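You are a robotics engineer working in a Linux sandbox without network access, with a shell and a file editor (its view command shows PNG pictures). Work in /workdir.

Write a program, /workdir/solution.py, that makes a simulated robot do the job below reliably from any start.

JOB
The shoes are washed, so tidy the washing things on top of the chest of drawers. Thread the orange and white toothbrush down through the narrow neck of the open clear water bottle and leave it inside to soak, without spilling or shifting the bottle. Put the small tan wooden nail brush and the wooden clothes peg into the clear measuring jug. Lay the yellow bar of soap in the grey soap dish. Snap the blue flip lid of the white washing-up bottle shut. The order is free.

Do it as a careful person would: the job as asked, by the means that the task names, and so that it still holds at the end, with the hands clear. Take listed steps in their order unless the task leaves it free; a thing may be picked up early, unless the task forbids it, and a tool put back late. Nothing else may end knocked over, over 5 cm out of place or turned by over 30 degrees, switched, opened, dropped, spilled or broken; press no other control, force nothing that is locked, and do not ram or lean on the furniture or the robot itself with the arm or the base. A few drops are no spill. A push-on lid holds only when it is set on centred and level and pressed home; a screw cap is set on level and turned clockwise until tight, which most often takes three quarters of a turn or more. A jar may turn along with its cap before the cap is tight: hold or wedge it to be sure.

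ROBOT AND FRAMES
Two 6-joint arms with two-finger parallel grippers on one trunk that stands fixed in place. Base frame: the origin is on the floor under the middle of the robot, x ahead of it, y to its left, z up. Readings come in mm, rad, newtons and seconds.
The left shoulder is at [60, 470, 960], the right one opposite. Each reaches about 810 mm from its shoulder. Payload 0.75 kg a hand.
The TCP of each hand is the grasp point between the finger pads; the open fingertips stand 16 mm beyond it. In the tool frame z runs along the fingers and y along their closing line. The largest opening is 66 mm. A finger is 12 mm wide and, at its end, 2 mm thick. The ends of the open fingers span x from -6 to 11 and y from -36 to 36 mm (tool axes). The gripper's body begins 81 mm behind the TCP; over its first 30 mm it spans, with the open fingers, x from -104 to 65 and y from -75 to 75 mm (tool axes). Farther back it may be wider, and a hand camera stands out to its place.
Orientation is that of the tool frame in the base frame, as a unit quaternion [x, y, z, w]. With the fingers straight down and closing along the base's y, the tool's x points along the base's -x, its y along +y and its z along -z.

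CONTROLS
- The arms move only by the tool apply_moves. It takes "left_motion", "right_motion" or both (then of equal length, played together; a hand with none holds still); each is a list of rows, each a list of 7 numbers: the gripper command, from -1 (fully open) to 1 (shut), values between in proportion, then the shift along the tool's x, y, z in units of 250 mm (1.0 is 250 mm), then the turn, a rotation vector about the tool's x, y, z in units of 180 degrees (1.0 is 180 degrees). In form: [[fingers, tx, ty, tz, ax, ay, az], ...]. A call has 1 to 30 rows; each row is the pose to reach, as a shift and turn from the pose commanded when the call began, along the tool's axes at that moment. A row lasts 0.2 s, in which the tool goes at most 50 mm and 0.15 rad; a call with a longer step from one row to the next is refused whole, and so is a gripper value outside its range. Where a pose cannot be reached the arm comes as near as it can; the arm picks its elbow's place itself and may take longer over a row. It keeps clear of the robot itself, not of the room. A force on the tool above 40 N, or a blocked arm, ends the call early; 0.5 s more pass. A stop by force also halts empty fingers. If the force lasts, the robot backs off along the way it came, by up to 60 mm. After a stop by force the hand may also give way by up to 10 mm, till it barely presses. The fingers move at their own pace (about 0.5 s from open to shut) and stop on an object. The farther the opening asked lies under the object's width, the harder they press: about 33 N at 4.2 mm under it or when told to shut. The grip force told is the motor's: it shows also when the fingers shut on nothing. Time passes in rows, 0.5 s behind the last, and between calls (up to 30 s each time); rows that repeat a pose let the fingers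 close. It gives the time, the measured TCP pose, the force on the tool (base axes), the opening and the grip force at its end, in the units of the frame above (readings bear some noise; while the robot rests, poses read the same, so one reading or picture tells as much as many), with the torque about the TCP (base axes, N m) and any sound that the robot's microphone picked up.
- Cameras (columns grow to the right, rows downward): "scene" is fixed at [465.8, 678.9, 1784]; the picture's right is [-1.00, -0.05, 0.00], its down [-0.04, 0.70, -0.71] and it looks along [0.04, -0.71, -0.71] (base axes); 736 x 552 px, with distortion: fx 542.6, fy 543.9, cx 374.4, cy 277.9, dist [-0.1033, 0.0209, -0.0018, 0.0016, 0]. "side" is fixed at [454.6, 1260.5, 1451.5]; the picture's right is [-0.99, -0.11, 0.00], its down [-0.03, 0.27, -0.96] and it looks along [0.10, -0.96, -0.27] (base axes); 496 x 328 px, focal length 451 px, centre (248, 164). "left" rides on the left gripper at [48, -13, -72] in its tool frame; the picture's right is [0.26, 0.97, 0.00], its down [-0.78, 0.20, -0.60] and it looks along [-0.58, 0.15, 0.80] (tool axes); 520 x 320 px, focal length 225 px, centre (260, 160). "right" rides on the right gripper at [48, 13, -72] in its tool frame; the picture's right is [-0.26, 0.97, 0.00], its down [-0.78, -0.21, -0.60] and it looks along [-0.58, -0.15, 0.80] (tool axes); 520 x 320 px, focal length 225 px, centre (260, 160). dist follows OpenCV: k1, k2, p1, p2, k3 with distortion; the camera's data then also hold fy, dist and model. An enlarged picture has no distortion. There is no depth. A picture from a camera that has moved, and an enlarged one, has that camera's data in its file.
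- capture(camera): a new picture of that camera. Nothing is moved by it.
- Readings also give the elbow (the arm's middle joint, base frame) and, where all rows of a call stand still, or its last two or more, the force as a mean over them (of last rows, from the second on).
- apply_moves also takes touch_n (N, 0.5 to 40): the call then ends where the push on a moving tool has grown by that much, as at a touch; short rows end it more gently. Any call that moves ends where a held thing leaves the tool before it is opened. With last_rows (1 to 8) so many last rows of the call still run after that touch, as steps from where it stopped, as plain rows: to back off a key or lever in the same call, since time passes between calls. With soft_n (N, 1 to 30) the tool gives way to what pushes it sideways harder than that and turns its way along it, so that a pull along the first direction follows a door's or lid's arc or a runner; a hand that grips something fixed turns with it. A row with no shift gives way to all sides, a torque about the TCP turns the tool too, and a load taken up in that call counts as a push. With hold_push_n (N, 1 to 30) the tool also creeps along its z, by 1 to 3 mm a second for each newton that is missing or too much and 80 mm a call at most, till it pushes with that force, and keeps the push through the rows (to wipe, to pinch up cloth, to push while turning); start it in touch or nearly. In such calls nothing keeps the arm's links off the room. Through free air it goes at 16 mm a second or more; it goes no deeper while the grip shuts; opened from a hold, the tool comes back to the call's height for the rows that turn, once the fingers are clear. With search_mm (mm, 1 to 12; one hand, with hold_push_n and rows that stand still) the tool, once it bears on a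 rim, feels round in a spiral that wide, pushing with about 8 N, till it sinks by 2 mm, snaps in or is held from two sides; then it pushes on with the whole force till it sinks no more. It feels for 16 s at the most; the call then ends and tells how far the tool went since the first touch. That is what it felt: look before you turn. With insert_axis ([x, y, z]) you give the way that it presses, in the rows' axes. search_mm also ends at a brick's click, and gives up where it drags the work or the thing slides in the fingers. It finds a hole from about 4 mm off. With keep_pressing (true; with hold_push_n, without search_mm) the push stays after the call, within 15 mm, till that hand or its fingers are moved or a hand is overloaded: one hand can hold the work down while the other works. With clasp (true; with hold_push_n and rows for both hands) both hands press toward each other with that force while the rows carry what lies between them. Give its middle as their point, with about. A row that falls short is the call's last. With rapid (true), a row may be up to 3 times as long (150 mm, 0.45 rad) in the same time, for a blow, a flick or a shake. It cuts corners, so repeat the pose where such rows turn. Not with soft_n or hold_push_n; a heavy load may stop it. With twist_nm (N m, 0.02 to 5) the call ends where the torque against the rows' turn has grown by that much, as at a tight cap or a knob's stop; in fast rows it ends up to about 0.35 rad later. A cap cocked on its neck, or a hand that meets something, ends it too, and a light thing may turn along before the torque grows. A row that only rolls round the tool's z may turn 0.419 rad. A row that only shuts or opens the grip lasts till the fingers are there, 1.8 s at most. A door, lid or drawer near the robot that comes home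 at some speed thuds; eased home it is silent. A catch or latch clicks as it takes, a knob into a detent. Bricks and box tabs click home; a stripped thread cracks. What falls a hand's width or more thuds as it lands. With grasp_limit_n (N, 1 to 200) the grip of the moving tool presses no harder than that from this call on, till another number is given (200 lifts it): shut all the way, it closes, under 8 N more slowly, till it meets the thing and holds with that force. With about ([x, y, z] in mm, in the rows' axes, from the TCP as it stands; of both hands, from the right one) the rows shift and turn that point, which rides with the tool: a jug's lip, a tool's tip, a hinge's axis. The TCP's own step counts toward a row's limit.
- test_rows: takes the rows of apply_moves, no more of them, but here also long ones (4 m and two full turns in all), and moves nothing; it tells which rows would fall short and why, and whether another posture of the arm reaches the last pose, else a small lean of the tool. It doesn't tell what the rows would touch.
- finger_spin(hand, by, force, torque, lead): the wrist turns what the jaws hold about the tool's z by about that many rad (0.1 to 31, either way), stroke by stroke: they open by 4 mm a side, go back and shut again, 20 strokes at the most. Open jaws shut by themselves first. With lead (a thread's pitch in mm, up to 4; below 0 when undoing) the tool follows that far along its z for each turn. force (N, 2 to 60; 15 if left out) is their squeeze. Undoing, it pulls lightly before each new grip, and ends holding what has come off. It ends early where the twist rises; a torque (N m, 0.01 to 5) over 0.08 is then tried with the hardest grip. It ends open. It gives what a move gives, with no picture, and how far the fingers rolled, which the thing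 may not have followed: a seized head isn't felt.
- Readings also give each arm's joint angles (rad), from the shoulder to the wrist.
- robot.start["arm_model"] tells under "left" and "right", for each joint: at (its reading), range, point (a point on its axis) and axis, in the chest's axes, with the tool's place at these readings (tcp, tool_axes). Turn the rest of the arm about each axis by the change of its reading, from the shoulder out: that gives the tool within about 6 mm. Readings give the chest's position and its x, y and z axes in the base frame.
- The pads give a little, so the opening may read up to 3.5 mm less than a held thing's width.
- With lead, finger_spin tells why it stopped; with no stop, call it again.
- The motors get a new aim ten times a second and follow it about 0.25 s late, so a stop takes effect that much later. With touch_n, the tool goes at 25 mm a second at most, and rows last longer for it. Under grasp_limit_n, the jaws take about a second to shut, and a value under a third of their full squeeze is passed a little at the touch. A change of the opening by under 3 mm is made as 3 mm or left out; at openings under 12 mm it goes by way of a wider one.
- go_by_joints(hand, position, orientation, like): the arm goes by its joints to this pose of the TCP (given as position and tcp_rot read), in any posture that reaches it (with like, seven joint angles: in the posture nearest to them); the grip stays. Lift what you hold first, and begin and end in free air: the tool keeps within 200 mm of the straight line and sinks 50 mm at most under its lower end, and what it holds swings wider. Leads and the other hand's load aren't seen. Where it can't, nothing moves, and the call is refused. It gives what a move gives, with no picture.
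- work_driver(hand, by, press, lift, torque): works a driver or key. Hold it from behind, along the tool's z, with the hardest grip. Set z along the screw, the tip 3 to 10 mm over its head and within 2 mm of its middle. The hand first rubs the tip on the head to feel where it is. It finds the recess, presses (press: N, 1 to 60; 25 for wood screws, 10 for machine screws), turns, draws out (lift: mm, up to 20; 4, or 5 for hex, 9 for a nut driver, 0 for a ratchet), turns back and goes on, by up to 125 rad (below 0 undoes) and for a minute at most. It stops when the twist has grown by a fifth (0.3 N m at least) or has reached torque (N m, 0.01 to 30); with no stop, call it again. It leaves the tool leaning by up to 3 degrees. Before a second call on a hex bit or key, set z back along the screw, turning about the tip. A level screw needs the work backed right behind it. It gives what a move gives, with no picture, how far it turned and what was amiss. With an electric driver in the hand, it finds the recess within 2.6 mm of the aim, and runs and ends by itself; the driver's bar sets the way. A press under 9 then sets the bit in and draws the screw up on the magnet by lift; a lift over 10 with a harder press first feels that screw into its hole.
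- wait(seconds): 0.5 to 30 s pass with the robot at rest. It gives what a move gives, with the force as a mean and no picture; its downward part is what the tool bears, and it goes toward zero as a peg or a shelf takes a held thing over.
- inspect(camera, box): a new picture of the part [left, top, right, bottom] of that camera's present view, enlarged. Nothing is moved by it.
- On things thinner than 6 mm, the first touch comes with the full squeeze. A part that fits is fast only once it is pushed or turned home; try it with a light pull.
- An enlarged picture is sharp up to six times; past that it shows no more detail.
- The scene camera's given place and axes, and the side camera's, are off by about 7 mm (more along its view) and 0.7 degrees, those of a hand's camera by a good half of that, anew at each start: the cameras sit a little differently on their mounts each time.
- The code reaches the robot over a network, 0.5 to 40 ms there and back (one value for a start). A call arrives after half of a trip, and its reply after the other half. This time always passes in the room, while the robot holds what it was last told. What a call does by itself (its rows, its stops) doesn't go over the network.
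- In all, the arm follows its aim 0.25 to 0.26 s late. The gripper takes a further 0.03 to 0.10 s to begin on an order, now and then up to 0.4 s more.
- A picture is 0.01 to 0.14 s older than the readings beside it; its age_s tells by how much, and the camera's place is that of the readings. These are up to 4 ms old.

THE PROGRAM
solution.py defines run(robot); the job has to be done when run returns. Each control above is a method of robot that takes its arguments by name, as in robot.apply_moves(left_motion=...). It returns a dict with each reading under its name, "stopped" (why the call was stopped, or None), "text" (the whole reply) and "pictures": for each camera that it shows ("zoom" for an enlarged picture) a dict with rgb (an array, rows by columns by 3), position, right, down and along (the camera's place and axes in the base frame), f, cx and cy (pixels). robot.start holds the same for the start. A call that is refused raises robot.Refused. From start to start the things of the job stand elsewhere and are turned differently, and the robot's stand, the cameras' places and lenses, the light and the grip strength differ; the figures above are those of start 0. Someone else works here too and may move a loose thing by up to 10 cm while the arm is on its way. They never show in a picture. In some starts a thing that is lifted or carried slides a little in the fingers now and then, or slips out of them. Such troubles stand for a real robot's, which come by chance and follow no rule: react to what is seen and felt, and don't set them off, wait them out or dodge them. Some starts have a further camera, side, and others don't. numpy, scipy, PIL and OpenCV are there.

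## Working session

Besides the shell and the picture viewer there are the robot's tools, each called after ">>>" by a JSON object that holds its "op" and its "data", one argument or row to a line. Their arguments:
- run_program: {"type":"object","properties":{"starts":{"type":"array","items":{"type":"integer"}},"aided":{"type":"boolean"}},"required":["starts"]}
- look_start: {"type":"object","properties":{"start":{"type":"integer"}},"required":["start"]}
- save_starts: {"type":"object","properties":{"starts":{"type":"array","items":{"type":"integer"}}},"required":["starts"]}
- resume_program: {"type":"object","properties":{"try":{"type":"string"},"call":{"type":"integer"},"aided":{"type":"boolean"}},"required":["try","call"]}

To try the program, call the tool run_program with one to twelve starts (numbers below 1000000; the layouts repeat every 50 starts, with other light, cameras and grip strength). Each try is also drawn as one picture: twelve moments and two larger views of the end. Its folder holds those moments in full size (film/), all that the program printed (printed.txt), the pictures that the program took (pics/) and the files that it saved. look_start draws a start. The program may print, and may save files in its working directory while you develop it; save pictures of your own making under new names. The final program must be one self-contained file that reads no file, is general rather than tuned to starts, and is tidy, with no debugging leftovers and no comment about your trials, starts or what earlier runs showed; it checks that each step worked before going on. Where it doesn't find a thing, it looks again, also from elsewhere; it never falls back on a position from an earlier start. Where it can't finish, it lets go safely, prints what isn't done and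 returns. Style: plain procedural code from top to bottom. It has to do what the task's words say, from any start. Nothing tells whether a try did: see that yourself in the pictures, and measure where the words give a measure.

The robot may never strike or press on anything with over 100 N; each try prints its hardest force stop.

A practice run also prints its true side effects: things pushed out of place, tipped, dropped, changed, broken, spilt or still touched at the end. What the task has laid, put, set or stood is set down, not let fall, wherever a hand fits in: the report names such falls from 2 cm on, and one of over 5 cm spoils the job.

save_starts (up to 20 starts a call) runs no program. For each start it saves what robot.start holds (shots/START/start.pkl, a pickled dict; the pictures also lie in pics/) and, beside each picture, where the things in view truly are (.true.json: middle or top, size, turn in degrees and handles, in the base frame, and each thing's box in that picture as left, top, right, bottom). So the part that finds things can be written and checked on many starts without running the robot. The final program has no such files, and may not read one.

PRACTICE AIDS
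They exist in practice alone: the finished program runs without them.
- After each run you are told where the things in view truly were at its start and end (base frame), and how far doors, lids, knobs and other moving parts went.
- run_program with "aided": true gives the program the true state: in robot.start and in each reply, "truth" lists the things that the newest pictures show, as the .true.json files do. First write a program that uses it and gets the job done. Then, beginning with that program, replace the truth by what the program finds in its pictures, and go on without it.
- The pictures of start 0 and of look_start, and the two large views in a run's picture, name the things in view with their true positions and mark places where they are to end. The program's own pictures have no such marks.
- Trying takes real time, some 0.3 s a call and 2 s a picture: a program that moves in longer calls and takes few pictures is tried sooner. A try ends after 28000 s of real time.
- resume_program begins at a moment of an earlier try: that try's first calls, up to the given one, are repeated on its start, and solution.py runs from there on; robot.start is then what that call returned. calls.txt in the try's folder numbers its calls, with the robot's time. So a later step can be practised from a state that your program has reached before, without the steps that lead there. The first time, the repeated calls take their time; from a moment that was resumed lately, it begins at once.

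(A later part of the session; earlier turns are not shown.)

>>> {"op": "run_program", "data": {
  "starts": [300,301,302,303,304,305,306,307,308,309,310,311]
}}

```text
start 300: the program ran to its end; ended at 606 s after 335 calls; force stops 0; side effects: none; picture: runs/029_start300/film.png
truly, at the start (base frame, mm): toothbrush middle [610.0, 69.0, 868.0], turned 180.0 degrees; water bottle middle [573.0, -35.0, 966.0], turned -170.0 degrees; clothes peg middle [531.0, 127.0, 865.0], turned -125.0 degrees; measuring jug middle [686.0, 234.0, 932.0], turned -29.0 degrees; nail brush middle [463.0, -23.0, 877.0], turned 36.0 degrees; washing up bottle flip lid middle [650.0, -250.0, 1074.0], turned to 150.0 degrees (shut 0.0, open 150.0); bar of soap middle [420.0, -153.0, 875.0], turned 3.0 degrees; soap dish middle [569.0, -287.0, 872.0], turned -25.0 degrees
truly, at the end (base frame, mm): toothbrush middle [571.0, -38.0, 959.0], turned -137.0 degrees; water bottle middle [573.0, -35.0, 966.0], turned -170.0 degrees; clothes peg middle [680.0, 243.0, 869.0], turned -13.0 degrees; measuring jug middle [686.0, 234.0, 932.0], turned -29.0 degrees; nail brush middle [662.0, 219.0, 913.0], turned 63.0 degrees; washing up bottle flip lid middle [690.0, -250.0, 1070.0], turned to -0.0 degrees (shut 0.0, open 150.0); bar of soap middle [569.0, -287.0, 884.0], turned -24.0 degrees; soap dish middle [569.0, -287.0, 872.0], turned -25.0 degrees
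truly, parts that move: washing up bottle flip lid turns from 0 (shut) to 150 (open) degrees: 150 at the start, -0 to 150 on the way, -0 at the end; light switch rocker turns from -7 (shut) to 7 (open) degrees: 7 at the start, 7 to 7 on the way, 7 at the end; top chest drawer slides from 0 (shut) to 313 (open) mm: 0 at the start, 0 to 0 on the way, 0 at the end; second chest drawer slides from 0 (shut) to 313 (open) mm: 0 at the start, 0 to 0 on the way, 0 at the end
The soap isn't where it was seen before.
All done.

start 301: the program ran to its end; ended at 491 s after 282 calls; force stops 0; side effects: none; picture: runs/029_start301/film.png
truly, at the start (base frame, mm): toothbrush middle [564.0, -42.0, 868.0], turned -72.0 degrees; water bottle middle [587.0, -191.0, 966.0], turned 97.0 degrees; clothes peg middle [353.0, 102.0, 865.0], turned 173.0 degrees; measuring jug middle [610.0, 208.0, 932.0], turned -106.0 degrees; nail brush middle [439.0, 163.0, 877.0], turned 14.0 degrees; washing up bottle flip lid middle [600.0, -300.0, 1074.0], turned to 150.0 degrees (shut 0.0, open 150.0); bar of soap middle [420.0, -42.0, 875.0], turned -39.0 degrees; soap dish middle [416.0, -190.0, 872.0], turned -135.0 degrees; washing up bottle middle [640.0, -300.0, 963.0], turned 90.0 degrees; light switch rocker middle [736.0, -480.0, 1243.0], turned to 7.0 degrees (shut -7.0, open 7.0)
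truly, at the end (base frame, mm): toothbrush middle [585.0, -191.0, 959.0], turned -176.0 degrees; water bottle middle [587.0, -191.0, 966.0], turned 97.0 degrees; clothes peg middle [643.0, 199.0, 900.0], turned -36.0 degrees; measuring jug middle [610.0, 208.0, 932.0], turned -106.0 degrees; nail brush middle [620.0, 219.0, 909.0], turned 143.0 degrees; washing up bottle flip lid middle [640.0, -300.0, 1070.0], turned to -0.0 degrees (shut 0.0, open 150.0); bar of soap middle [415.0, -191.0, 884.0], turned -136.0 degrees; soap dish middle [416.0, -190.0, 872.0], turned -135.0 degrees
truly, parts that move: washing up bottle flip lid turns from 0 (shut) to 150 (open) degrees: 150 at the start, -0 to 150 on the way, -0 at the end; light switch rocker turns from -7 (shut) to 7 (open) degrees: 7 at the start, 7 to 7 on the way, 7 at the end; top chest drawer slides from 0 (shut) to 313 (open) mm: 0 at the start, 0 to 0 on the way, 0 at the end; second chest drawer slides from 0 (shut) to 313 (open) mm: 0 at the start, 0 to 0 on the way, 0 at the end
All done.

start 302: the program ran to its end; ended at 515 s after 296 calls; force stops 0; side effects: none; picture: runs/029_start302/film.png
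truly, at the start (base frame, mm): toothbrush middle [464.0, 37.0, 868.0], turned 52.0 degrees; water bottle middle [620.0, -137.0, 966.0], turned -15.0 degrees; clothes peg middle [483.0, 230.0, 865.0], turned 77.0 degrees; measuring jug middle [663.0, 145.0, 932.0], turned -52.0 degrees; nail brush middle [341.0, 140.0, 877.0], turned -84.0 degrees; washing up bottle flip lid middle [600.0, -250.0, 1074.0], turned to 150.0 degrees (shut 0.0, open 150.0); bar of soap middle [346.0, 0.0, 875.0], turned 99.0 degrees; soap dish middle [395.0, -301.0, 872.0], turned 6.0 degrees; light switch rocker middle [736.0, -430.0, 1243.0], turned to 7.0 degrees (shut -7.0, open 7.0)
truly, at the end (base frame, mm): toothbrush middle [616.0, -137.0, 959.0], turned -178.0 degrees; water bottle middle [620.0, -137.0, 966.0], turned -15.0 degrees; clothes peg middle [613.0, 100.0, 899.0], turned -37.0 degrees; measuring jug middle [598.0, 108.0, 932.0], turned -53.0 degrees; nail brush middle [594.0, 115.0, 908.0], turned -35.0 degrees; washing up bottle flip lid middle [640.0, -250.0, 1070.0], turned to -0.0 degrees (shut 0.0, open 150.0); bar of soap middle [394.0, -299.0, 884.0], turned 6.0 degrees; soap dish middle [395.0, -301.0, 872.0], turned 6.0 degrees
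truly, parts that move: washing up bottle flip lid turns from 0 (shut) to 150 (open) degrees: 150 at the start, -0 to 150 on the way, -0 at the end; light switch rocker turns from -7 (shut) to 7 (open) degrees: 7 at the start, 7 to 7 on the way, 7 at the end; top chest drawer slides from 0 (shut) to 313 (open) mm: 0 at the start, 0 to 0 on the way, 0 at the end; second chest drawer slides from 0 (shut) to 313 (open) mm: 0 at the start, 0 to 0 on the way, 0 at the end
The right arm was stopped in row 12 (right hand): the held thing left the tool; the commanded pose is now the measured one
The toothbrush slipped out of the fingers.
All done.

start 303: the program ran to its end; ended at 425 s after 250 calls; force stops 0; side effects: none; picture: runs/029_start303/film.png
truly, at the start (base frame, mm): toothbrush middle [452.0, 22.0, 868.0], turned 11.0 degrees; water bottle middle [611.0, -62.0, 966.0], turned -41.0 degrees; clothes peg middle [358.0, 243.0, 865.0], turned -19.0 degrees; measuring jug middle [613.0, 196.0, 932.0], turned 83.0 degrees; nail brush middle [461.0, 112.0, 877.0], turned 25.0 degrees; washing up bottle flip lid middle [600.0, -200.0, 1074.0], turned to 150.0 degrees (shut 0.0, open 150.0); bar of soap middle [423.0, -59.0, 875.0], turned 3.0 degrees; soap dish middle [421.0, -190.0, 872.0], turned -93.0 degrees
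truly, at the end (base frame, mm): toothbrush middle [606.0, -67.0, 959.0], turned -137.0 degrees; water bottle middle [611.0, -62.0, 966.0], turned -41.0 degrees; clothes peg middle [607.0, 186.0, 869.0], turned -32.0 degrees; measuring jug middle [613.0, 195.0, 932.0], turned 83.0 degrees; nail brush middle [614.0, 179.0, 919.0], turned 137.0 degrees; washing up bottle flip lid middle [640.0, -200.0, 1070.0], turned to -0.0 degrees (shut 0.0, open 150.0); bar of soap middle [420.0, -189.0, 884.0], turned -92.0 degrees; soap dish middle [421.0, -190.0, 872.0], turned -93.0 degrees
truly, parts that move: washing up bottle flip lid turns from 0 (shut) to 150 (open) degrees: 150 at the start, -0 to 150 on the way, -0 at the end; light switch rocker turns from -7 (shut) to 7 (open) degrees: 7 at the start, 7 to 7 on the way, 7 at the end; top chest drawer slides from 0 (shut) to 313 (open) mm: 0 at the start, 0 to 0 on the way, 0 at the end; second chest drawer slides from 0 (shut) to 313 (open) mm: 0 at the start, 0 to 0 on the way, 0 at the end
All done.

start 304: the program ran to its end; ended at 462 s after 266 calls; force stops 0; side effects: none; picture: runs/029_start304/film.png
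truly, at the start (base frame, mm): toothbrush middle [496.0, -66.0, 868.0], turned 42.0 degrees; water bottle middle [609.0, -194.0, 966.0], turned -49.0 degrees; clothes peg middle [464.0, 259.0, 865.0], turned -3.0 degrees; measuring jug middle [592.0, 194.0, 932.0], turned 85.0 degrees; nail brush middle [416.0, 116.0, 877.0], turned 101.0 degrees; washing up bottle flip lid middle [600.0, -300.0, 1074.0], turned to 150.0 degrees (shut 0.0, open 150.0); bar of soap middle [343.0, -132.0, 875.0], turned -83.0 degrees; soap dish middle [469.0, -289.0, 872.0], turned 170.0 degrees; washing up bottle middle [640.0, -300.0, 963.0], turned 90.0 degrees; light switch rocker middle [736.0, -480.0, 1243.0], turned to 7.0 degrees (shut -7.0, open 7.0)
truly, at the end (base frame, mm): toothbrush middle [604.0, -196.0, 959.0], turned -165.0 degrees; water bottle middle [609.0, -194.0, 966.0], turned -49.0 degrees; clothes peg middle [618.0, 157.0, 900.0], turned 135.0 degrees; measuring jug middle [592.0, 194.0, 932.0], turned 85.0 degrees; nail brush middle [597.0, 177.0, 909.0], turned -14.0 degrees; washing up bottle flip lid middle [640.0, -300.0, 1070.0], turned to -0.0 degrees (shut 0.0, open 150.0); bar of soap middle [468.0, -291.0, 884.0], turned -11.0 degrees; soap dish middle [469.0, -289.0, 872.0], turned 170.0 degrees
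truly, parts that move: washing up bottle flip lid turns from 0 (shut) to 150 (open) degrees: 150 at the start, -0 to 150 on the way, -0 at the end; light switch rocker turns from -7 (shut) to 7 (open) degrees: 7 at the start, 7 to 7 on the way, 7 at the end; top chest drawer slides from 0 (shut) to 313 (open) mm: 0 at the start, 0 to 0 on the way, 0 at the end; second chest drawer slides from 0 (shut) to 313 (open) mm: 0 at the start, 0 to 0 on the way, 0 at the end
All done.

start 305: the program ran to its end; ended at 437 s after 256 calls; force stops 0; side effects: none; picture: runs/029_start305/film.png
truly, at the start (base frame, mm): toothbrush middle [482.0, -83.0, 868.0], turned 111.0 degrees; water bottle middle [572.0, 1.0, 966.0], turned 6.0 degrees; clothes peg middle [518.0, 202.0, 865.0], turned 93.0 degrees; measuring jug middle [655.0, 166.0, 932.0], turned -13.0 degrees; nail brush middle [426.0, 116.0, 877.0], turned 166.0 degrees; washing up bottle flip lid middle [600.0, -250.0, 1074.0], turned to 150.0 degrees (shut 0.0, open 150.0); bar of soap middle [358.0, -33.0, 875.0], turned -50.0 degrees; soap dish middle [518.0, -249.0, 872.0], turned 171.0 degrees; light switch rocker middle [736.0, -430.0, 1243.0], turned to 7.0 degrees (shut -7.0, open 7.0)
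truly, at the end (base frame, mm): toothbrush middle [568.0, 1.0, 959.0], turned -166.0 degrees; water bottle middle [572.0, 1.0, 966.0], turned 6.0 degrees; clothes peg middle [635.0, 173.0, 869.0], turned 153.0 degrees; measuring jug middle [655.0, 166.0, 932.0], turned -13.0 degrees; nail brush middle [644.0, 168.0, 919.0], turned -42.0 degrees; washing up bottle flip lid middle [640.0, -250.0, 1070.0], turned to -0.0 degrees (shut 0.0, open 150.0); bar of soap middle [518.0, -251.0, 884.0], turned -10.0 degrees; soap dish middle [518.0, -249.0, 872.0], turned 171.0 degrees
truly, parts that move: washing up bottle flip lid turns from 0 (shut) to 150 (open) degrees: 150 at the start, -0 to 150 on the way, -0 at the end; light switch rocker turns from -7 (shut) to 7 (open) degrees: 7 at the start, 7 to 7 on the way, 7 at the end; top chest drawer slides from 0 (shut) to 313 (open) mm: 0 at the start, 0 to 0 on the way, 0 at the end; second chest drawer slides from 0 (shut) to 313 (open) mm: 0 at the start, 0 to 0 on the way, 0 at the end
The peg isn't where it was seen before.
All done.

start 306: the program ran to its end; ended at 494 s after 278 calls; force stops 0; side effects: none; picture: runs/029_start306/film.png
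truly, at the start (base frame, mm): toothbrush middle [595.0, -41.0, 868.0], turned -51.0 degrees; water bottle middle [702.0, -301.0, 966.0], turned 42.0 degrees; clothes peg middle [375.0, -18.0, 865.0], turned 15.0 degrees; measuring jug middle [613.0, 139.0, 932.0], turned 175.0 degrees; nail brush middle [365.0, -101.0, 877.0], turned -113.0 degrees; washing up bottle flip lid middle [600.0, -400.0, 1074.0], turned to 150.0 degrees (shut 0.0, open 150.0); bar of soap middle [361.0, -421.0, 875.0], turned -86.0 degrees; soap dish middle [401.0, -284.0, 872.0], turned 57.0 degrees; washing up bottle middle [640.0, -400.0, 963.0], turned 90.0 degrees
truly, at the end (base frame, mm): toothbrush middle [698.0, -300.0, 959.0], turned 163.0 degrees; water bottle middle [702.0, -301.0, 966.0], turned 42.0 degrees; clothes peg middle [641.0, 159.0, 870.0], turned 150.0 degrees; measuring jug middle [614.0, 139.0, 932.0], turned 175.0 degrees; nail brush middle [623.0, 149.0, 909.0], turned -93.0 degrees; washing up bottle flip lid middle [640.0, -400.0, 1070.0], turned to -0.0 degrees (shut 0.0, open 150.0); bar of soap middle [399.0, -284.0, 884.0], turned -123.0 degrees; soap dish middle [401.0, -284.0, 872.0], turned 58.0 degrees; washing up bottle middle [640.0, -400.0, 963.0], turned 90.0 degrees
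truly, parts that move: washing up bottle flip lid turns from 0 (shut) to 150 (open) degrees: 150 at the start, -0 to 150 on the way, -0 at the end; light switch rocker turns from -7 (shut) to 7 (open) degrees: 7 at the start, 7 to 7 on the way, 7 at the end; top chest drawer slides from 0 (shut) to 313 (open) mm: 0 at the start, 0 to 0 on the way, 0 at the end; second chest drawer slides from 0 (shut) to 313 (open) mm: 0 at the start, 0 to 0 on the way, 0 at the end
The peg isn't where it was seen before.
All done.

start 307: the program ran to its end; ended at 451 s after 261 calls; force stops 0; side effects: none; picture: runs/029_start307/film.png
truly, at the start (base frame, mm): toothbrush middle [484.0, -23.0, 868.0], turned 26.0 degrees; water bottle middle [643.0, -83.0, 966.0], turned 39.0 degrees; clothes peg middle [418.0, 152.0, 865.0], turned -6.0 degrees; measuring jug middle [640.0, 293.0, 932.0], turned 8.0 degrees; nail brush middle [504.0, 147.0, 877.0], turned -105.0 degrees; washing up bottle flip lid middle [650.0, -250.0, 1074.0], turned to 150.0 degrees (shut 0.0, open 150.0); bar of soap middle [479.0, -120.0, 875.0], turned 1.0 degrees; soap dish middle [474.0, -273.0, 872.0], turned 125.0 degrees
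truly, at the end (base frame, mm): toothbrush middle [640.0, -87.0, 959.0], turned -122.0 degrees; water bottle middle [643.0, -83.0, 966.0], turned 39.0 degrees; clothes peg middle [646.0, 304.0, 869.0], turned -50.0 degrees; measuring jug middle [641.0, 291.0, 932.0], turned 8.0 degrees; nail brush middle [628.0, 293.0, 888.0], turned -19.0 degrees; washing up bottle flip lid middle [690.0, -250.0, 1070.0], turned to -0.0 degrees (shut 0.0, open 150.0); bar of soap middle [475.0, -274.0, 884.0], turned -54.0 degrees; soap dish middle [474.0, -273.0, 872.0], turned 125.0 degrees
truly, parts that move: washing up bottle flip lid turns from 0 (shut) to 150 (open) degrees: 150 at the start, -0 to 150 on the way, -0 at the end; light switch rocker turns from -7 (shut) to 7 (open) degrees: 7 at the start, 7 to 7 on the way, 7 at the end; top chest drawer slides from 0 (shut) to 313 (open) mm: 0 at the start, 0 to 0 on the way, 0 at the end; second chest drawer slides from 0 (shut) to 313 (open) mm: 0 at the start, 0 to 0 on the way, 0 at the end
All done.

start 308: the program ran to its end; ended at 423 s after 255 calls; force stops 0; side effects: none; picture: runs/029_start308/film.png
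truly, at the start (base frame, mm): toothbrush middle [446.0, -95.0, 868.0], turned -159.0 degrees; water bottle middle [644.0, -143.0, 966.0], turned 24.0 degrees; clothes peg middle [392.0, 281.0, 865.0], turned -151.0 degrees; measuring jug middle [586.0, 181.0, 932.0], turned -105.0 degrees; nail brush middle [354.0, 4.0, 877.0], turned -159.0 degrees; washing up bottle flip lid middle [600.0, -300.0, 1074.0], turned to 150.0 degrees (shut 0.0, open 150.0); bar of soap middle [350.0, -267.0, 875.0], turned 116.0 degrees; soap dish middle [542.0, -312.0, 872.0], turned 109.0 degrees; washing up bottle middle [640.0, -300.0, 963.0], turned 90.0 degrees; light switch rocker middle [736.0, -480.0, 1243.0], turned to 7.0 degrees (shut -7.0, open 7.0)
truly, at the end (base frame, mm): toothbrush middle [640.0, -142.0, 959.0], turned 177.0 degrees; water bottle middle [644.0, -143.0, 966.0], turned 24.0 degrees; clothes peg middle [623.0, 179.0, 900.0], turned 130.0 degrees; measuring jug middle [587.0, 181.0, 932.0], turned -105.0 degrees; nail brush middle [598.0, 200.0, 908.0], turned -29.0 degrees; washing up bottle flip lid middle [640.0, -300.0, 1070.0], turned to -0.0 degrees (shut 0.0, open 150.0); bar of soap middle [537.0, -310.0, 884.0], turned 109.0 degrees; soap dish middle [541.0, -312.0, 872.0], turned 109.0 degrees; washing up bottle middle [640.0, -300.0, 963.0], turned 90.0 degrees
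truly, parts that move: washing up bottle flip lid turns from 0 (shut) to 150 (open) degrees: 150 at the start, -0 to 150 on the way, -0 at the end; light switch rocker turns from -7 (shut) to 7 (open) degrees: 7 at the start, 7 to 7 on the way, 7 at the end; top chest drawer slides from 0 (shut) to 313 (open) mm: 0 at the start, 0 to 0 on the way, 0 at the end; second chest drawer slides from 0 (shut) to 313 (open) mm: 0 at the start, 0 to 0 on the way, 0 at the end
All done.

start 309: the program ran to its end; ended at 532 s after 329 calls; force stops 0; side effects: none; picture: runs/029_start309/film.png
truly, at the start (base frame, mm): toothbrush middle [460.0, 16.0, 868.0], turned 110.0 degrees; water bottle middle [614.0, -140.0, 966.0], turned 98.0 degrees; clothes peg middle [491.0, 230.0, 865.0], turned -154.0 degrees; measuring jug middle [608.0, 73.0, 932.0], turned -6.0 degrees; nail brush middle [357.0, -40.0, 877.0], turned 23.0 degrees; washing up bottle flip lid middle [600.0, -300.0, 1074.0], turned to 150.0 degrees (shut 0.0, open 150.0); bar of soap middle [376.0, -302.0, 875.0], turned -159.0 degrees; soap dish middle [490.0, -178.0, 872.0], turned -98.0 degrees; washing up bottle middle [640.0, -300.0, 963.0], turned 90.0 degrees; light switch rocker middle [736.0, -480.0, 1243.0], turned to 7.0 degrees (shut -7.0, open 7.0)
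truly, at the end (base frame, mm): toothbrush middle [607.0, -141.0, 959.0], turned -169.0 degrees; water bottle middle [614.0, -140.0, 966.0], turned 98.0 degrees; clothes peg middle [591.0, 71.0, 869.0], turned 123.0 degrees; measuring jug middle [608.0, 73.0, 932.0], turned -6.0 degrees; nail brush middle [608.0, 88.0, 916.0], turned 174.0 degrees; washing up bottle flip lid middle [640.0, -300.0, 1070.0], turned to -0.0 degrees (shut 0.0, open 150.0); bar of soap middle [490.0, -180.0, 884.0], turned -98.0 degrees; soap dish middle [490.0, -178.0, 872.0], turned -98.0 degrees
truly, parts that move: washing up bottle flip lid turns from 0 (shut) to 150 (open) degrees: 150 at the start, -0 to 150 on the way, -0 at the end; light switch rocker turns from -7 (shut) to 7 (open) degrees: 7 at the start, 7 to 7 on the way, 7 at the end; top chest drawer slides from 0 (shut) to 313 (open) mm: 0 at the start, 0 to 0 on the way, 0 at the end; second chest drawer slides from 0 (shut) to 313 (open) mm: 0 at the start, 0 to 0 on the way, 0 at the end
The right arm was stopped in row 6 (right hand): the held thing left the tool; the commanded pose is now the measured one
The soap slipped out of the fingers.
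All done.

start 310: the program ran to its end; ended at 556 s after 349 calls; force stops 0; side effects: none; picture: runs/029_start310/film.png
truly, at the start (base frame, mm): toothbrush middle [488.0, -25.0, 868.0], turned 81.0 degrees; water bottle middle [637.0, -140.0, 966.0], turned 72.0 degrees; clothes peg middle [497.0, 159.0, 865.0], turned -25.0 degrees; measuring jug middle [674.0, 118.0, 932.0], turned -69.0 degrees; nail brush middle [393.0, 25.0, 877.0], turned -33.0 degrees; washing up bottle flip lid middle [600.0, -300.0, 1074.0], turned to 150.0 degrees (shut 0.0, open 150.0); bar of soap middle [412.0, -140.0, 875.0], turned 97.0 degrees; soap dish middle [422.0, -294.0, 872.0], turned 169.0 degrees; washing up bottle middle [640.0, -300.0, 963.0], turned 90.0 degrees; light switch rocker middle [736.0, -480.0, 1243.0], turned to 7.0 degrees (shut -7.0, open 7.0)
truly, at the end (base frame, mm): toothbrush middle [631.0, -141.0, 959.0], turned -163.0 degrees; water bottle middle [637.0, -140.0, 966.0], turned 72.0 degrees; clothes peg middle [645.0, 143.0, 897.0], turned -29.0 degrees; measuring jug middle [674.0, 118.0, 932.0], turned -69.0 degrees; nail brush middle [661.0, 138.0, 912.0], turned -27.0 degrees; washing up bottle flip lid middle [640.0, -300.0, 1070.0], turned to -0.0 degrees (shut 0.0, open 150.0); bar of soap middle [421.0, -296.0, 884.0], turned 169.0 degrees; soap dish middle [422.0, -294.0, 872.0], turned 169.0 degrees; washing up bottle middle [640.0, -300.0, 963.0], turned 90.0 degrees
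truly, parts that move: washing up bottle flip lid turns from 0 (shut) to 150 (open) degrees: 150 at the start, -0 to 150 on the way, -0 at the end; light switch rocker turns from -7 (shut) to 7 (open) degrees: 7 at the start, 7 to 7 on the way, 7 at the end; top chest drawer slides from 0 (shut) to 313 (open) mm: 0 at the start, 0 to 0 on the way, 0 at the end; second chest drawer slides from 0 (shut) to 313 (open) mm: 0 at the start, 0 to 0 on the way, 0 at the end
The soap isn't where it was seen before.
All done.

start 311: the program ran to its end; ended at 425 s after 246 calls; force stops 0; side effects: none; picture: runs/029_start311/film.png
truly, at the start (base frame, mm): toothbrush middle [524.0, 33.0, 868.0], turned 70.0 degrees; water bottle middle [639.0, -181.0, 966.0], turned -81.0 degrees; clothes peg middle [420.0, 249.0, 865.0], turned -77.0 degrees; measuring jug middle [682.0, 97.0, 932.0], turned -79.0 degrees; nail brush middle [355.0, 8.0, 877.0], turned 122.0 degrees; washing up bottle flip lid middle [600.0, -300.0, 1074.0], turned to 150.0 degrees (shut 0.0, open 150.0); bar of soap middle [462.0, -183.0, 875.0], turned -56.0 degrees; soap dish middle [437.0, -321.0, 872.0], turned 103.0 degrees; washing up bottle middle [640.0, -300.0, 963.0], turned 90.0 degrees; light switch rocker middle [736.0, -480.0, 1243.0], turned to 7.0 degrees (shut -7.0, open 7.0)
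truly, at the end (base frame, mm): toothbrush middle [632.0, -182.0, 959.0], turned -170.0 degrees; water bottle middle [639.0, -181.0, 966.0], turned -81.0 degrees; clothes peg middle [641.0, 132.0, 900.0], turned 146.0 degrees; measuring jug middle [682.0, 96.0, 932.0], turned -79.0 degrees; nail brush middle [681.0, 107.0, 933.0], turned -22.0 degrees; washing up bottle flip lid middle [640.0, -300.0, 1070.0], turned to -0.0 degrees (shut 0.0, open 150.0); bar of soap middle [436.0, -322.0, 884.0], turned -77.0 degrees; soap dish middle [437.0, -321.0, 872.0], turned 103.0 degrees
truly, parts that move: washing up bottle flip lid turns from 0 (shut) to 150 (open) degrees: 150 at the start, -0 to 150 on the way, -0 at the end; light switch rocker turns from -7 (shut) to 7 (open) degrees: 7 at the start, 7 to 7 on the way, 7 at the end; top chest drawer slides from 0 (shut) to 313 (open) mm: 0 at the start, 0 to 0 on the way, 0 at the end; second chest drawer slides from 0 (shut) to 313 (open) mm: 0 at the start, 0 to 0 on the way, 0 at the end
All done.
```

View /workdir/runs/029_start302/film.png

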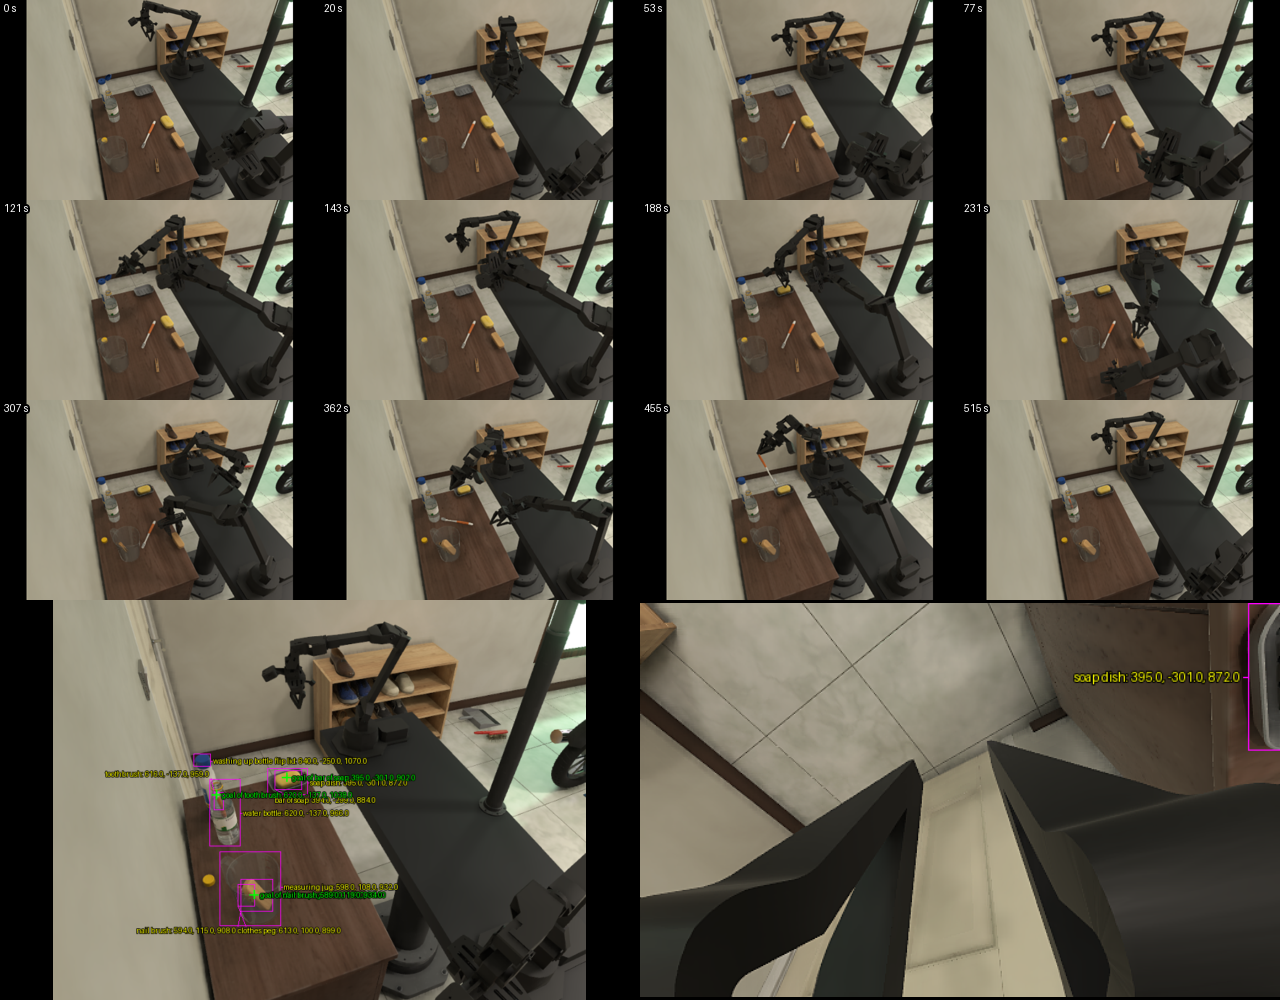

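View /workdir/runs/029_start311/film.png

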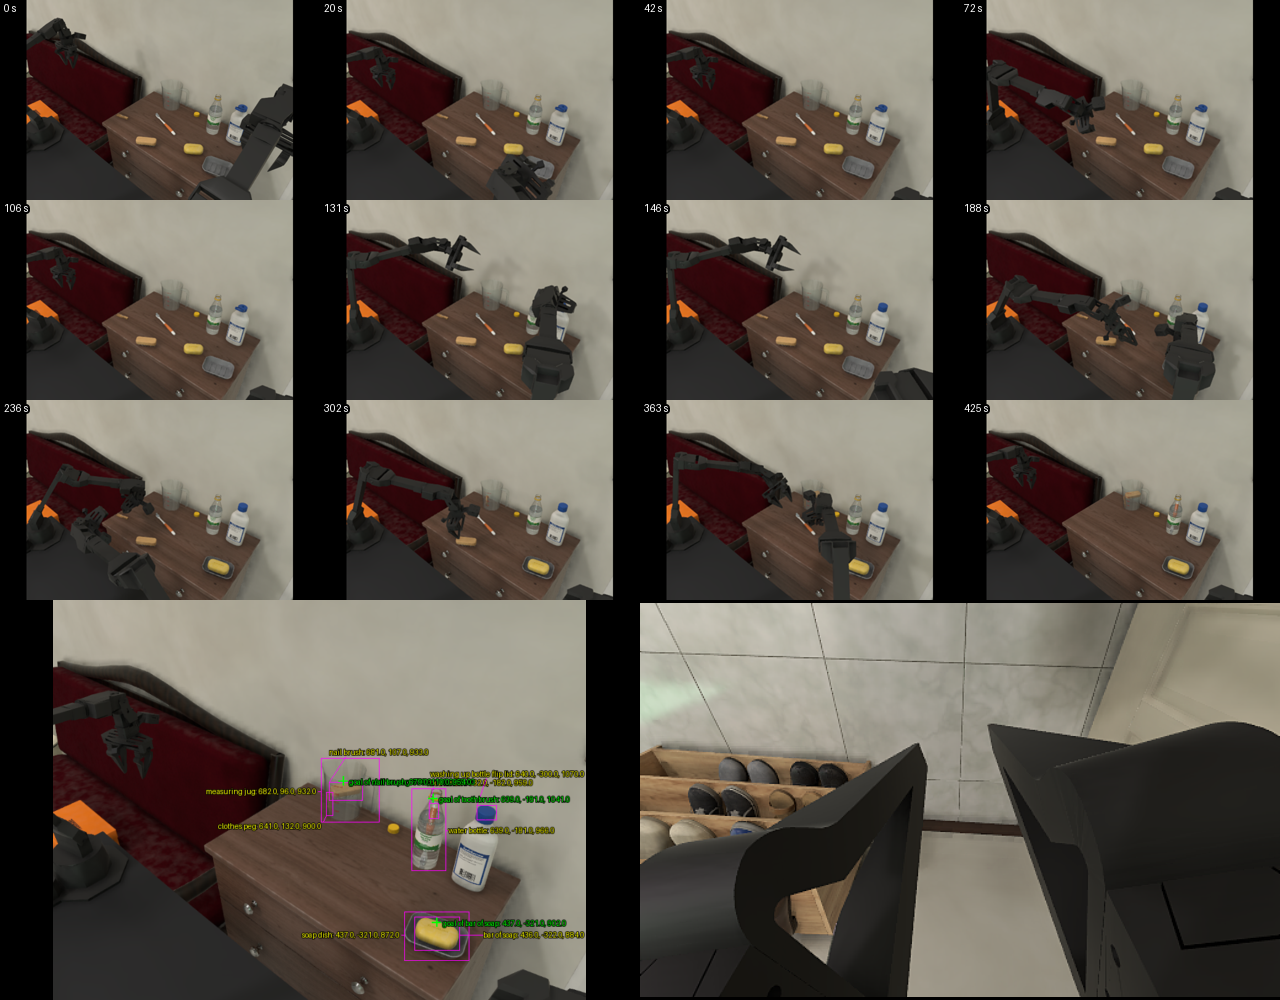

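```bash
cd /workdir; ls runs/029_start302 runs/029_start302/film; ls runs/029_start302/pics | wc -l; cat runs/029_start302/calls.txt | cut -c1-110 | awk 'NR%6==0' | head -60
```

```text
runs/029_start302:
calls.txt
film
film.png
pics
printed.txt
solution.py

runs/029_start302/film:
00_0s.png
01_20s.png
02_53s.png
03_77s.png
04_121s.png
05_143s.png
06_188s.png
07_231s.png
08_307s.png
09_362s.png
10_455s.png
11_515s.png
290
6 5.5 s inspect
12 10.2 s capture
18 20.4 s capture
24 34.8 s capture
30 60.6 s apply_moves
36 71.0 s capture
42 103.5 s apply_moves
48 103.7 s inspect
54 119.2 s inspect
60 130.1 s apply_moves
66 135.3 s apply_moves
72 144.5 s apply_moves
78 148.7 s inspect
84 165.4 s inspect
90 177.7 s apply_moves
96 181.2 s inspect
102 188.5 s inspect
108 196.9 s inspect
114 204.3 s inspect
120 227.4 s inspect
126 233.9 s apply_moves
132 245.7 s inspect
138 251.7 s apply_moves
144 263.7 s apply_moves
150 263.9 s inspect
156 301.1 s inspect
162 308.6 s apply_moves
168 316.7 s inspect
174 323.6 s apply_moves
180 336.5 s apply_moves
186 336.7 s inspect
192 349.8 s inspect
198 363.1 s go_by_joints
204 380.7 s apply_moves
210 382.6 s inspect
216 394.1 s capture
222 409.7 s capture
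228 415.5 s inspect
234 436.6 s inspect
240 442.4 s apply_moves
246 458.9 s apply_moves
252 463.6 s inspect
258 469.2 s inspect
264 475.2 s apply_moves
270 482.6 s apply_moves
276 492.9 s apply_moves
282 502.1 s apply_moves
288 511.5 s inspect
294 514.5 s inspect
```

```bash
cd /workdir && sed -n 100,130p runs/029_start302/calls.txt; ls runs/029_start302/pics | sed -n 85,130p | tr '\n' ' '; python3 -c "
from PIL import Image
ims=[Image.open('runs/029_start302/film/'+n) for n in ('06_188s.png','07_231s.png')]
W=sum(i.width for i in ims); o=Image.new('RGB',(W,ims[0].height)); x=0
for i in ims: o.paste(i,(x,0)); x+=i.width
o.save('v/j302.png'); print(o.size)"
```

```text
100 186.9 s apply_moves
101 188.4 s apply_moves
102 188.5 s inspect
103 188.5 s inspect
104 188.6 s inspect
105 191.1 s apply_moves
106 196.8 s apply_moves
107 196.9 s inspect
108 196.9 s inspect
109 196.9 s inspect
110 197.0 s inspect
111 197.0 s inspect
112 197.1 s inspect
113 204.2 s apply_moves
114 204.3 s inspect
115 204.3 s inspect
116 218.4 s apply_moves
117 224.8 s apply_moves
118 224.9 s capture
119 227.4 s inspect
120 227.4 s inspect
121 227.5 s inspect
122 229.8 s apply_moves
123 230.7 s apply_moves
124 232.1 s apply_moves
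125 232.8 s apply_moves
126 233.9 s apply_moves
127 235.5 s apply_moves
128 242.7 s apply_moves
129 245.4 s apply_moves
130 245.4 s inspect
102_zoom.json 102_zoom.png 103_zoom.json 103_zoom.png 112_zoom.json 112_zoom.png 113_zoom.json 113_zoom.png 114_zoom.json 114_zoom.png 115_zoom.json 115_zoom.png 116_zoom.json 116_zoom.png 117_zoom.json 117_zoom.png 123_zoom.json 123_zoom.png 124_zoom.json 124_zoom.png 125_zoom.json 125_zoom.png 128_zoom.json 128_zoom.png 129_zoom.json 129_zoom.png 130_zoom.json 130_zoom.png 131_zoom.json 131_zoom.png 132_zoom.json 132_zoom.png 133_zoom.json 133_zoom.png 136_zoom.json 136_zoom.png 137_zoom.json 137_zoom.png 141_left.json 141_left.png 142_zoom.json 142_zoom.png 143_zoom.json 143_zoom.png 144_zoom.json 144_zoom.png (1280, 400)
```

```bash
cd /workdir && sed -n 345,386p solution.py; cat src/80_steps.py
```

```text
            state["command"][hand] = queue.pop(0)
            step = start @ forward(hand, state["command"][hand])
            rows.append([fingers] + (step[:3, 3] / 250).tolist() + (rotation_vector(step[:3, :3]) / np.pi).tolist())
        state["reading"] = state["robot"].apply_moves(**{hand + "_motion": rows})
        state["clicks"] += "click" in str(state["reading"].get("heard"))
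        if state["reading"]["stopped"]:
            return False
    return True


def send(hand, commands):
    """Play commands to their end; False if the arm met something or lost its load.

    With the elbow nearly straight, the joints' friction alone can read as too much force; the move then goes on.
    """
    for _ in range(8):
        if play(hand, commands):
            return True
        reason = state["reading"]["stopped"]
        for each in HANDS:
            anchor(each)
        if "force" not in reason or joints(hand)[2] > 1.1:
            break
        commands = commands[np.argmin(np.abs(np.array(commands) - motor_angles(hand)).sum(1)):]
    print("The", hand, "arm was", reason)
    return False


def anchor(hand):
    """Command the pose that the arm has now, so that later rows start from a known pose."""
    q = motor_angles(hand)
    state["command"][hand] = q - joint_lag(hand, q)[0]
    pose = shifted(np.linalg.inv(arm_base(hand)) @ forward(hand, state["command"][hand]), shoulder(hand))
    try:
        state["reading"] = state["robot"].go_by_joints(
            hand=hand, position=pose[:3, 3].tolist(), like=list(state["reading"][hand + "_joint angles"]),
            orientation=Rotation.from_matrix(pose[:3, :3]).as_quat().tolist())
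    except state["robot"].Refused:
        state["command"][hand] = q


def spaced(hand, path, speed):
# ---------------------------------------------------------------- taking and putting

# Where each thing goes, and the planner for getting it there.
HOMES = {"soap": ("dish", in_dish), "peg": ("jug", in_jug), "nail brush": ("jug", in_jug),
         "toothbrush": ("water bottle", in_bottle)}


def holding(hand):
    return len(state["load"][hand]) > 0 and opening(hand) > 3


def column(hand, pose, height):
    return inverse(hand, shifted(pose, np.linspace(0, height, 3)[:, None] * UP))


def come_over(hand, name, pose):
    """Take a hand to above a pose at a lying thing and look closely; False if the thing isn't where it was."""
    planned = state["things"][name]
    if not approach(hand, shifted(pose, 45 * UP)):
        state["misses"][name] += 1
        return False
    postures = column(hand, pose, 60)
    watch(other(hand), apply(planned, body_points(name)[::5]), postures)
    calibrate(snap(hand))
    if not relocate(name, other(hand), postures):
        del state["things"][name]
        return False
    if displacement(name, planned, state["things"][name]) > 12:
        print("The", name, "isn't where it was seen before.")
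        return False
    return True


def push_free(name):
    """Push a thing that the fingers can't get round into the open with their shut tips, unless it lies in the dish."""
    state["misses"][name] = 0
    if "dish" in state["things"] and solid_distance("dish", [*state["things"][name][:2, 3], TOP + 12]) < 0:
        return
    cost, hand, poses = plan_push(name)
    D('push', name, '%.0f' % cost, hand, hand and ((poses[2] - poses[0])[:2, 3], poses[0, :3, 2]), TR(NAMES[name]))  # DEV
    if np.isinf(cost):
        return
    state["grip"][hand] = 0
    if come_over(hand, name, poses[0]):
        if not all(glide(hand, pose, 8) for pose in poses):
            rise(hand, 45)
        if not relocate(name, other(hand), [joints(hand)]):
            del state["things"][name]
        D('pushed', TR(NAMES[name]))  # DEV


def pick_up(hand, name, hold):
    """Take a lying thing; False if it has been moved or the fingers didn't get it."""
    gap = state["grip"][hand] = jaw_gap(name, abs(skew(hold)) > 0.1)
    if not come_over(hand, name, state["things"][name] @ hold):
        return False
    for height in (SOLIDS[name][0][4] + 3, 0):
        grasp = state["things"][name] @ shifted(hold, height * UP)
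        glide(hand, grasp, 9)
        settle(hand, grasp, 1.5 + height / 20)
    D('grasp miss', tool_pose(hand)[:3, 3] - grasp[:3, 3], 'skew %.0f' % np.degrees(skew(hold)), 'tilt %.0f' % np.degrees(np.arcsin(hold[2, 1])), 'at %.0f' % apply(hold, FINGERTIP)[0])  # DEV
    if np.linalg.norm(tool_pose(hand)[:3, 3] - grasp[:3, 3]) < 5:
        set_grip(hand, 0)
    if not -7 < opening(hand) - GRIPS[name][0] < 3 + 12 * abs(hold[2, 1]) + 20 * abs(skew(hold)):
        D('bad width', opening(hand))  # DEV
        state["misses"][name] += 1
        set_grip(hand, gap)
        rise(hand, 50)
        return False
    state["misses"][name] = 0
    note_hold(hand, name, state["things"].pop(name) @ hold @ np.linalg.inv(squared(hold)))
    rise(hand, 50)
    return True


def let_go(hand, height):
    """Open the fingers a little and rise to a height over the chest."""
    set_grip(hand, min(opening(hand) + 12, 66))
    state["load"][hand] = np.zeros((0, 3))
    rise(hand, max(TOP + height - tool_pose(hand)[2, 3], 10))


def bring_over(hand, name):
    """Carry a thing to above its home and look at both again; gives the tool's goal below, or None."""
    home, planner = HOMES[name]
    for _ in range(4):
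        goal, cost = planner(hand, name, state["hold"])
        planned, home_before = apply(goal, state["load"][hand]), state["things"][home]
        height = TOP + SOLIDS[home][-1][4] + 20 - planned[:, 2].min()
        D('bring', name, 'cost %.0f' % cost, goal[:3, 3])  # DEV
        if np.isinf(cost) or not approach(hand, shifted(goal, height * UP)) or not holding(hand):
            return None
        postures = column(hand, goal, height)
        watch(other(hand), np.vstack([planned[::5] + height * UP, apply(home_before, circle(12, SOLIDS[home][-1][4], 4))]), postures)
        if not relocate(home, other(hand), postures) or not holding(hand):
            return None
        measure_hold(hand, name, look(carried(hand)[:3, 3], SOLIDS[name][0][1] + 30))
        misses = planned + (state["things"][home] - home_before)[:3, 3] - apply(goal, state["load"][hand])
        if np.linalg.norm(misses, axis=1).max() < 9:
            return shifted(goal, misses.mean(0))
    return None


def lay_down(hand, name, hold):
    """Lay a held thing on a free spot of the chest."""
    choose_spots(name, HOMES[name][1])
    goal, cost = on_chest(hand, name, hold)
    D('lay down', name, goal[:3, 3], cost)  # DEV
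    if arm_gap(hand, column(hand, goal, 45), joints(other(hand))).min() < 40:
        park(other(hand))
    if np.isinf(cost) or not any(approach(hand, shifted(goal, height * UP)) for height in (45, 100)):
        set_down_below(hand)
    if holding(hand):
        glide(hand, goal, 9)
        settle(hand, goal, 2, 2)
    if holding(hand):
        state["things"][name] = goal @ np.linalg.inv(hold)
        let_go(hand, 70)


def set_down_below(hand):
    """Lower what a hand holds straight down onto whatever is there, and let go."""
    poses = shifted(tool_pose(hand), -np.arange(0, 500, 3)[:, None] * UP)
    points = spread(poses, np.vstack([HAND_BODY, finger_points(opening(hand)), state["load"][hand]]))
    glide(hand, poses[np.argmax(room_distance(points).min(1) < 2)], 9)
    let_go(hand, poses[0, 2, 3] - TOP)


def put_in_dish(hand, goal):
    """Lower the soap into the dish and let go."""
    for height in (22, -1):
        glide(hand, shifted(goal, height * UP), 8)
        settle(hand, shifted(goal, height * UP), 2.5, 2)
    let_go(hand, 80)


def put_in_jug(hand, goal):
    """Lower a thing as far as it goes into the jug and let go; keep it if it doesn't get well inside."""
    height = tool_pose(hand)[2, 3] - goal[2, 3]
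    for share in (0.75, 0.5, 0.25, 0):
        glide(hand, shifted(goal, share * height * UP), 16)
        if np.linalg.norm((tool_pose(hand) - goal)[:3, 3] - share * height * UP) > 12 or not holding(hand):
            D('strayed', share, (tool_pose(hand) - goal)[:3, 3] - share * height * UP)  # DEV
            break
    D('jug miss', (tool_pose(hand) - goal)[:3, 3], 'low %.0f' % (apply(tool_pose(hand), state["load"][hand])[:, 2].min() - TOP))  # DEV
    if holding(hand) and apply(tool_pose(hand), state["load"][hand])[:, 2].min() < TOP + 120:
        let_go(hand, 195)
    else:
        glide(hand, shifted(goal, height * UP), 16)


def seen_home(name):
    """Whether the cameras, as they stand, show a thing in its home."""
    if name == "toothbrush":
        return filling("water bottle", "veiled orange", 27, (100, 185)) > 0.6
    if name != "soap":
        return filling("jug", "veiled tan", 48, (3, 100)) > (1.5 if name == "peg" else 28)
    pose, support = fit(PARTS["soap"], look_round("dish", 90), shifted(state["things"]["dish"], DISH_FLOOR * UP),
                        (10, 10, 0.5, 0, 0, 0.2), (16, 9, 5, 3))
    offset = apply(np.linalg.inv(state["things"]["dish"]), pose[:3, 3])
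    D('soap home', offset, support)  # DEV
    return support > 0.38 and (np.abs(offset) < [20, 16, 17]).all()


def is_home(name):
    """Whether a thing is in its home, if need be after a second look with both hands."""
    home = HOMES[name][0]
    if name in state["things"] or home not in state["things"]:
        return False
    return seen_home(name) or watch_with_both(home) and seen_home(name)


# ---------------------------------------------------------------- the toothbrush

# The middle of the toothbrush's head at the front of the bristles, and of its handle.
BRUSH_TIP, BRUSH_HANDLE = np.array([92.0, 0.0, 11.0]), np.array([-40.0, 0.0, 5.3])


def sight_neck(hand):
    """Measure the held toothbrush against the ring on the bottle's neck, from two sides at least."""
    ring, bottle = PARTS["water bottle"][:1], state["things"]["water bottle"]
    mouth, views = apply(bottle, MOUTH), []
    for from_elsewhere in (False, True, True):
        if from_elsewhere:
            eye = (views[-1] if views else lens(other(hand)))["pose"][:3, 3]
            targets = mouth + grid((-12, 12), (-12, 12), (-10, 45))
            watch(other(hand), targets, column(hand, tool_pose(hand), -180), eye, leans=(38, 50, 62, 74))
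        for view in look(mouth + 65 * UP, 100):
            seen, support = fit(ring, [view], bottle, (1, 1, 1, 0, 0, 0), (5, 3, 2, 2))
            view["pose"] = shifted(view["pose"], (bottle - seen)[:3, 3])
            head = project(view, apply(carried(hand), BRISTLES))[None]
            D('  neck', view["camera"], (bottle - seen)[:3, 3], '%.2f' % support, '%.2f' % sample(1 - coloured(view, "black"), head).mean())  # DEV
            if support > 0.3 and sample(1 - coloured(view, "black"), head).mean() > 0.8:
                views.append(view)
        ways = [unit(view["pose"][:3, 3] - mouth) for view in views]
        if any(np.linalg.norm(np.cross(a, b)) > 0.55 for a in ways for b in ways):
            break
    return len(views) > 0 and holding(hand) and measure_hold(hand, "toothbrush", views)


def upright(hand, point, height):
    """The tool pose that holds the toothbrush head down, with a point of it at a height over the mouth."""
    R = carried(hand)[:3, :3]
    place = apply(state["things"]["water bottle"], MOUTH + height * UP)
    return frame(place, rotation(np.cross(R[:, 0], -UP)) @ R) @ frame(-point) @ state["hold"]


def enter_neck(hand, offset):
    """Inch the toothbrush's head into the bottle's neck; False if it comes to rest on the rim."""
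    mouth = apply(state["things"]["water bottle"], MOUTH)
    expected = np.inf
    log = []  # DEV
    for step in range(30):
        tip = apply(np.linalg.inv(state["hold"]), BRUSH_TIP + [0, *offset] + np.clip(expected, -0.7, 0.5) * UP)
        miss = apply(tool_pose(hand), tip) - mouth
        log.append('%.1f,%.1f,%.1f' % (*((apply(carried(hand), BRUSH_TIP) - mouth) @ carried(hand)[:3, 1:3]), miss[2]))  # DEV
        expected = miss[2] if miss[2] > 5 else min(expected, miss[2])
        if miss[2] < -8 or miss[2] - expected > 7 or np.linalg.norm(miss[:2]) > 8:
            break
        down = 0 if 1.5 < miss[2] < 6 and np.linalg.norm(miss[:2]) > 0.8 + 0.04 * step else 2
        expected -= down
        if not inch(hand, tip, -np.clip(miss[:2], -3, 3) * (0.8 if miss[2] > 1.5 else 0.35), down) or not holding(hand):
            break
    D('enter', miss[2] < -8, ' '.join(log[2:]))  # DEV
    return miss[2] < -8


def thread_into_bottle(hand):
    """Thread the toothbrush down the neck as far as the fingers go and let go; keep it if it won't go in."""
    for offset in [(0, 0), (0, 0), (0, 1), (0, -1), (1.2, 0), (-1.2, 0), (0, 2), (0, -2)]:
        if not (sight_neck(hand) and carried(hand)[2, 0] < -0.99 and glide(hand, upright(hand, BRUSH_TIP, 12), 6)):
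            return
        if enter_neck(hand, offset):
            break
        rise(hand, 24, 8)
    else:
        return
    last = BRUSH_TIP[0] - neck_stop(state["hold"])
    start = upright(hand, BRUSH_TIP, 0)
    aside = carried(hand)[:3, 2] * (BRUSH_TIP - BRUSH_HANDLE)[2]
    log = []  # DEV
    for depth in np.linspace(18, last, 9):
        goal = shifted(start, aside * np.interp(depth, (45, 90), (0, 1)) - depth * UP)
        glide(hand, goal, 8)
        log.append('%.0f,%.0f,%.0f' % tuple((tool_pose(hand) - goal)[:3, 3]))  # DEV
        if tool_pose(hand)[2, 3] - goal[2, 3] > 9 and holding(hand):
            D('stalled', log)  # DEV
            glide(hand, shifted(start, 24 * UP), 8)
            return
    D('down', *log)  # DEV
    let_go(hand, 280)


# ---------------------------------------------------------------- the flip lid

# The way of the shut fingertips round the hinge: under the open lid, over the top, and onto the shut lid.
LID_SWEEP = HINGE + [(-85, 0, 12), (-60, 0, 3), (-36, 0, 2), (-31, 0, 16), (-18, 0, 29), (0, 0, 34), (15, 0, 32), (25, 0, 24)]


def plan_sweep():
    """The hand and tool poses that best suit the sweep, and their cost."""
    heading, lean, roll = grid(range(-48, 49, 8), range(30, 61, 5), (0, 90, 180, 270)).T
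    tips = apply(state["things"]["washing-up bottle"], LID_SWEEP)
    poses = frame(tips[:, None], leaning(heading, lean, roll)) @ frame(-FINGERTIP)
    options = []
    for hand in HANDS:
        cost = (heading / 15) ** 2 + ((lean - 48) / 6) ** 2 + np.interp(roll, (0, 90, 180, 270), (2, 4, 0, 4))
        cost += passage_cost(hand, poses, ["washing-up bottle"], finger_points(0))
        cost[np.abs(np.diff(inverse(hand, poses), axis=0)).max((0, 2)) > 0.6] = np.inf
        options.append((cost.min(), hand, poses[:, cost.argmin()]))
    return min(options, key=lambda option: option[0])


def lid_angle():
    """By how many degrees the flip lid is seen to be open."""
    bottle = state["things"]["washing-up bottle"]
    views = look(apply(bottle, HINGE), 65)
    angles = [150, 120, 90, 60, 40, 20, 0]
    supports = [fit([PARTS["washing-up bottle"][0], ("blue", flip_lid(angle))], views, bottle, (3, 3, 0.3, 0, 0, 0))[1]
                for angle in angles]
    D('lid', np.array(supports) * 10)  # DEV
    return angles[np.argmax(supports)]


def lid_is_shut():
    """Whether the flip lid lies on the cap, if need be after a second look with both hands."""
    return lid_angle() == 0 or watch_with_both("washing-up bottle") and lid_angle() == 0


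def shut_lid():
    """Flip the lid over with a fingertip and press it till it clicks; True if it is then seen shut."""
    review()
    if "washing-up bottle" not in state["things"] and not find("washing-up bottle"):
        return False
    planned = state["things"]["washing-up bottle"]
    cost, hand, poses = plan_sweep()
    D('sweep', cost, hand)  # DEV
    state["grip"][hand] = 0
    if np.isinf(cost) or not approach(hand, poses[0]):
        return False
    watch(other(hand), apply(planned, grid((-25, 25), (-25, 25), (150, 220))), inverse(hand, poses))
    seen = relocate("washing-up bottle", other(hand), inverse(hand, poses))
    shift = (state["things"]["washing-up bottle"] - planned)[:3, 3]
    if not seen or np.linalg.norm(shift) > 10:
        return False
    poses, clicks = shifted(poses, shift), state["clicks"]
    for pose in poses[1:]:
        glide(hand, pose, 8)
    above = apply(poses[-1], FINGERTIP)
    for press in range(22):
        if state["clicks"] > clicks or not inch(hand, FINGERTIP, 0.3 * (above - apply(tool_pose(hand), FINGERTIP))[:2], 3):
            break
    D('pressed', press, apply(tool_pose(hand), FINGERTIP) - above)  # DEV
    rise(hand, 45)
    return lid_is_shut() and (state["clicks"] > clicks or press == 21)
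```

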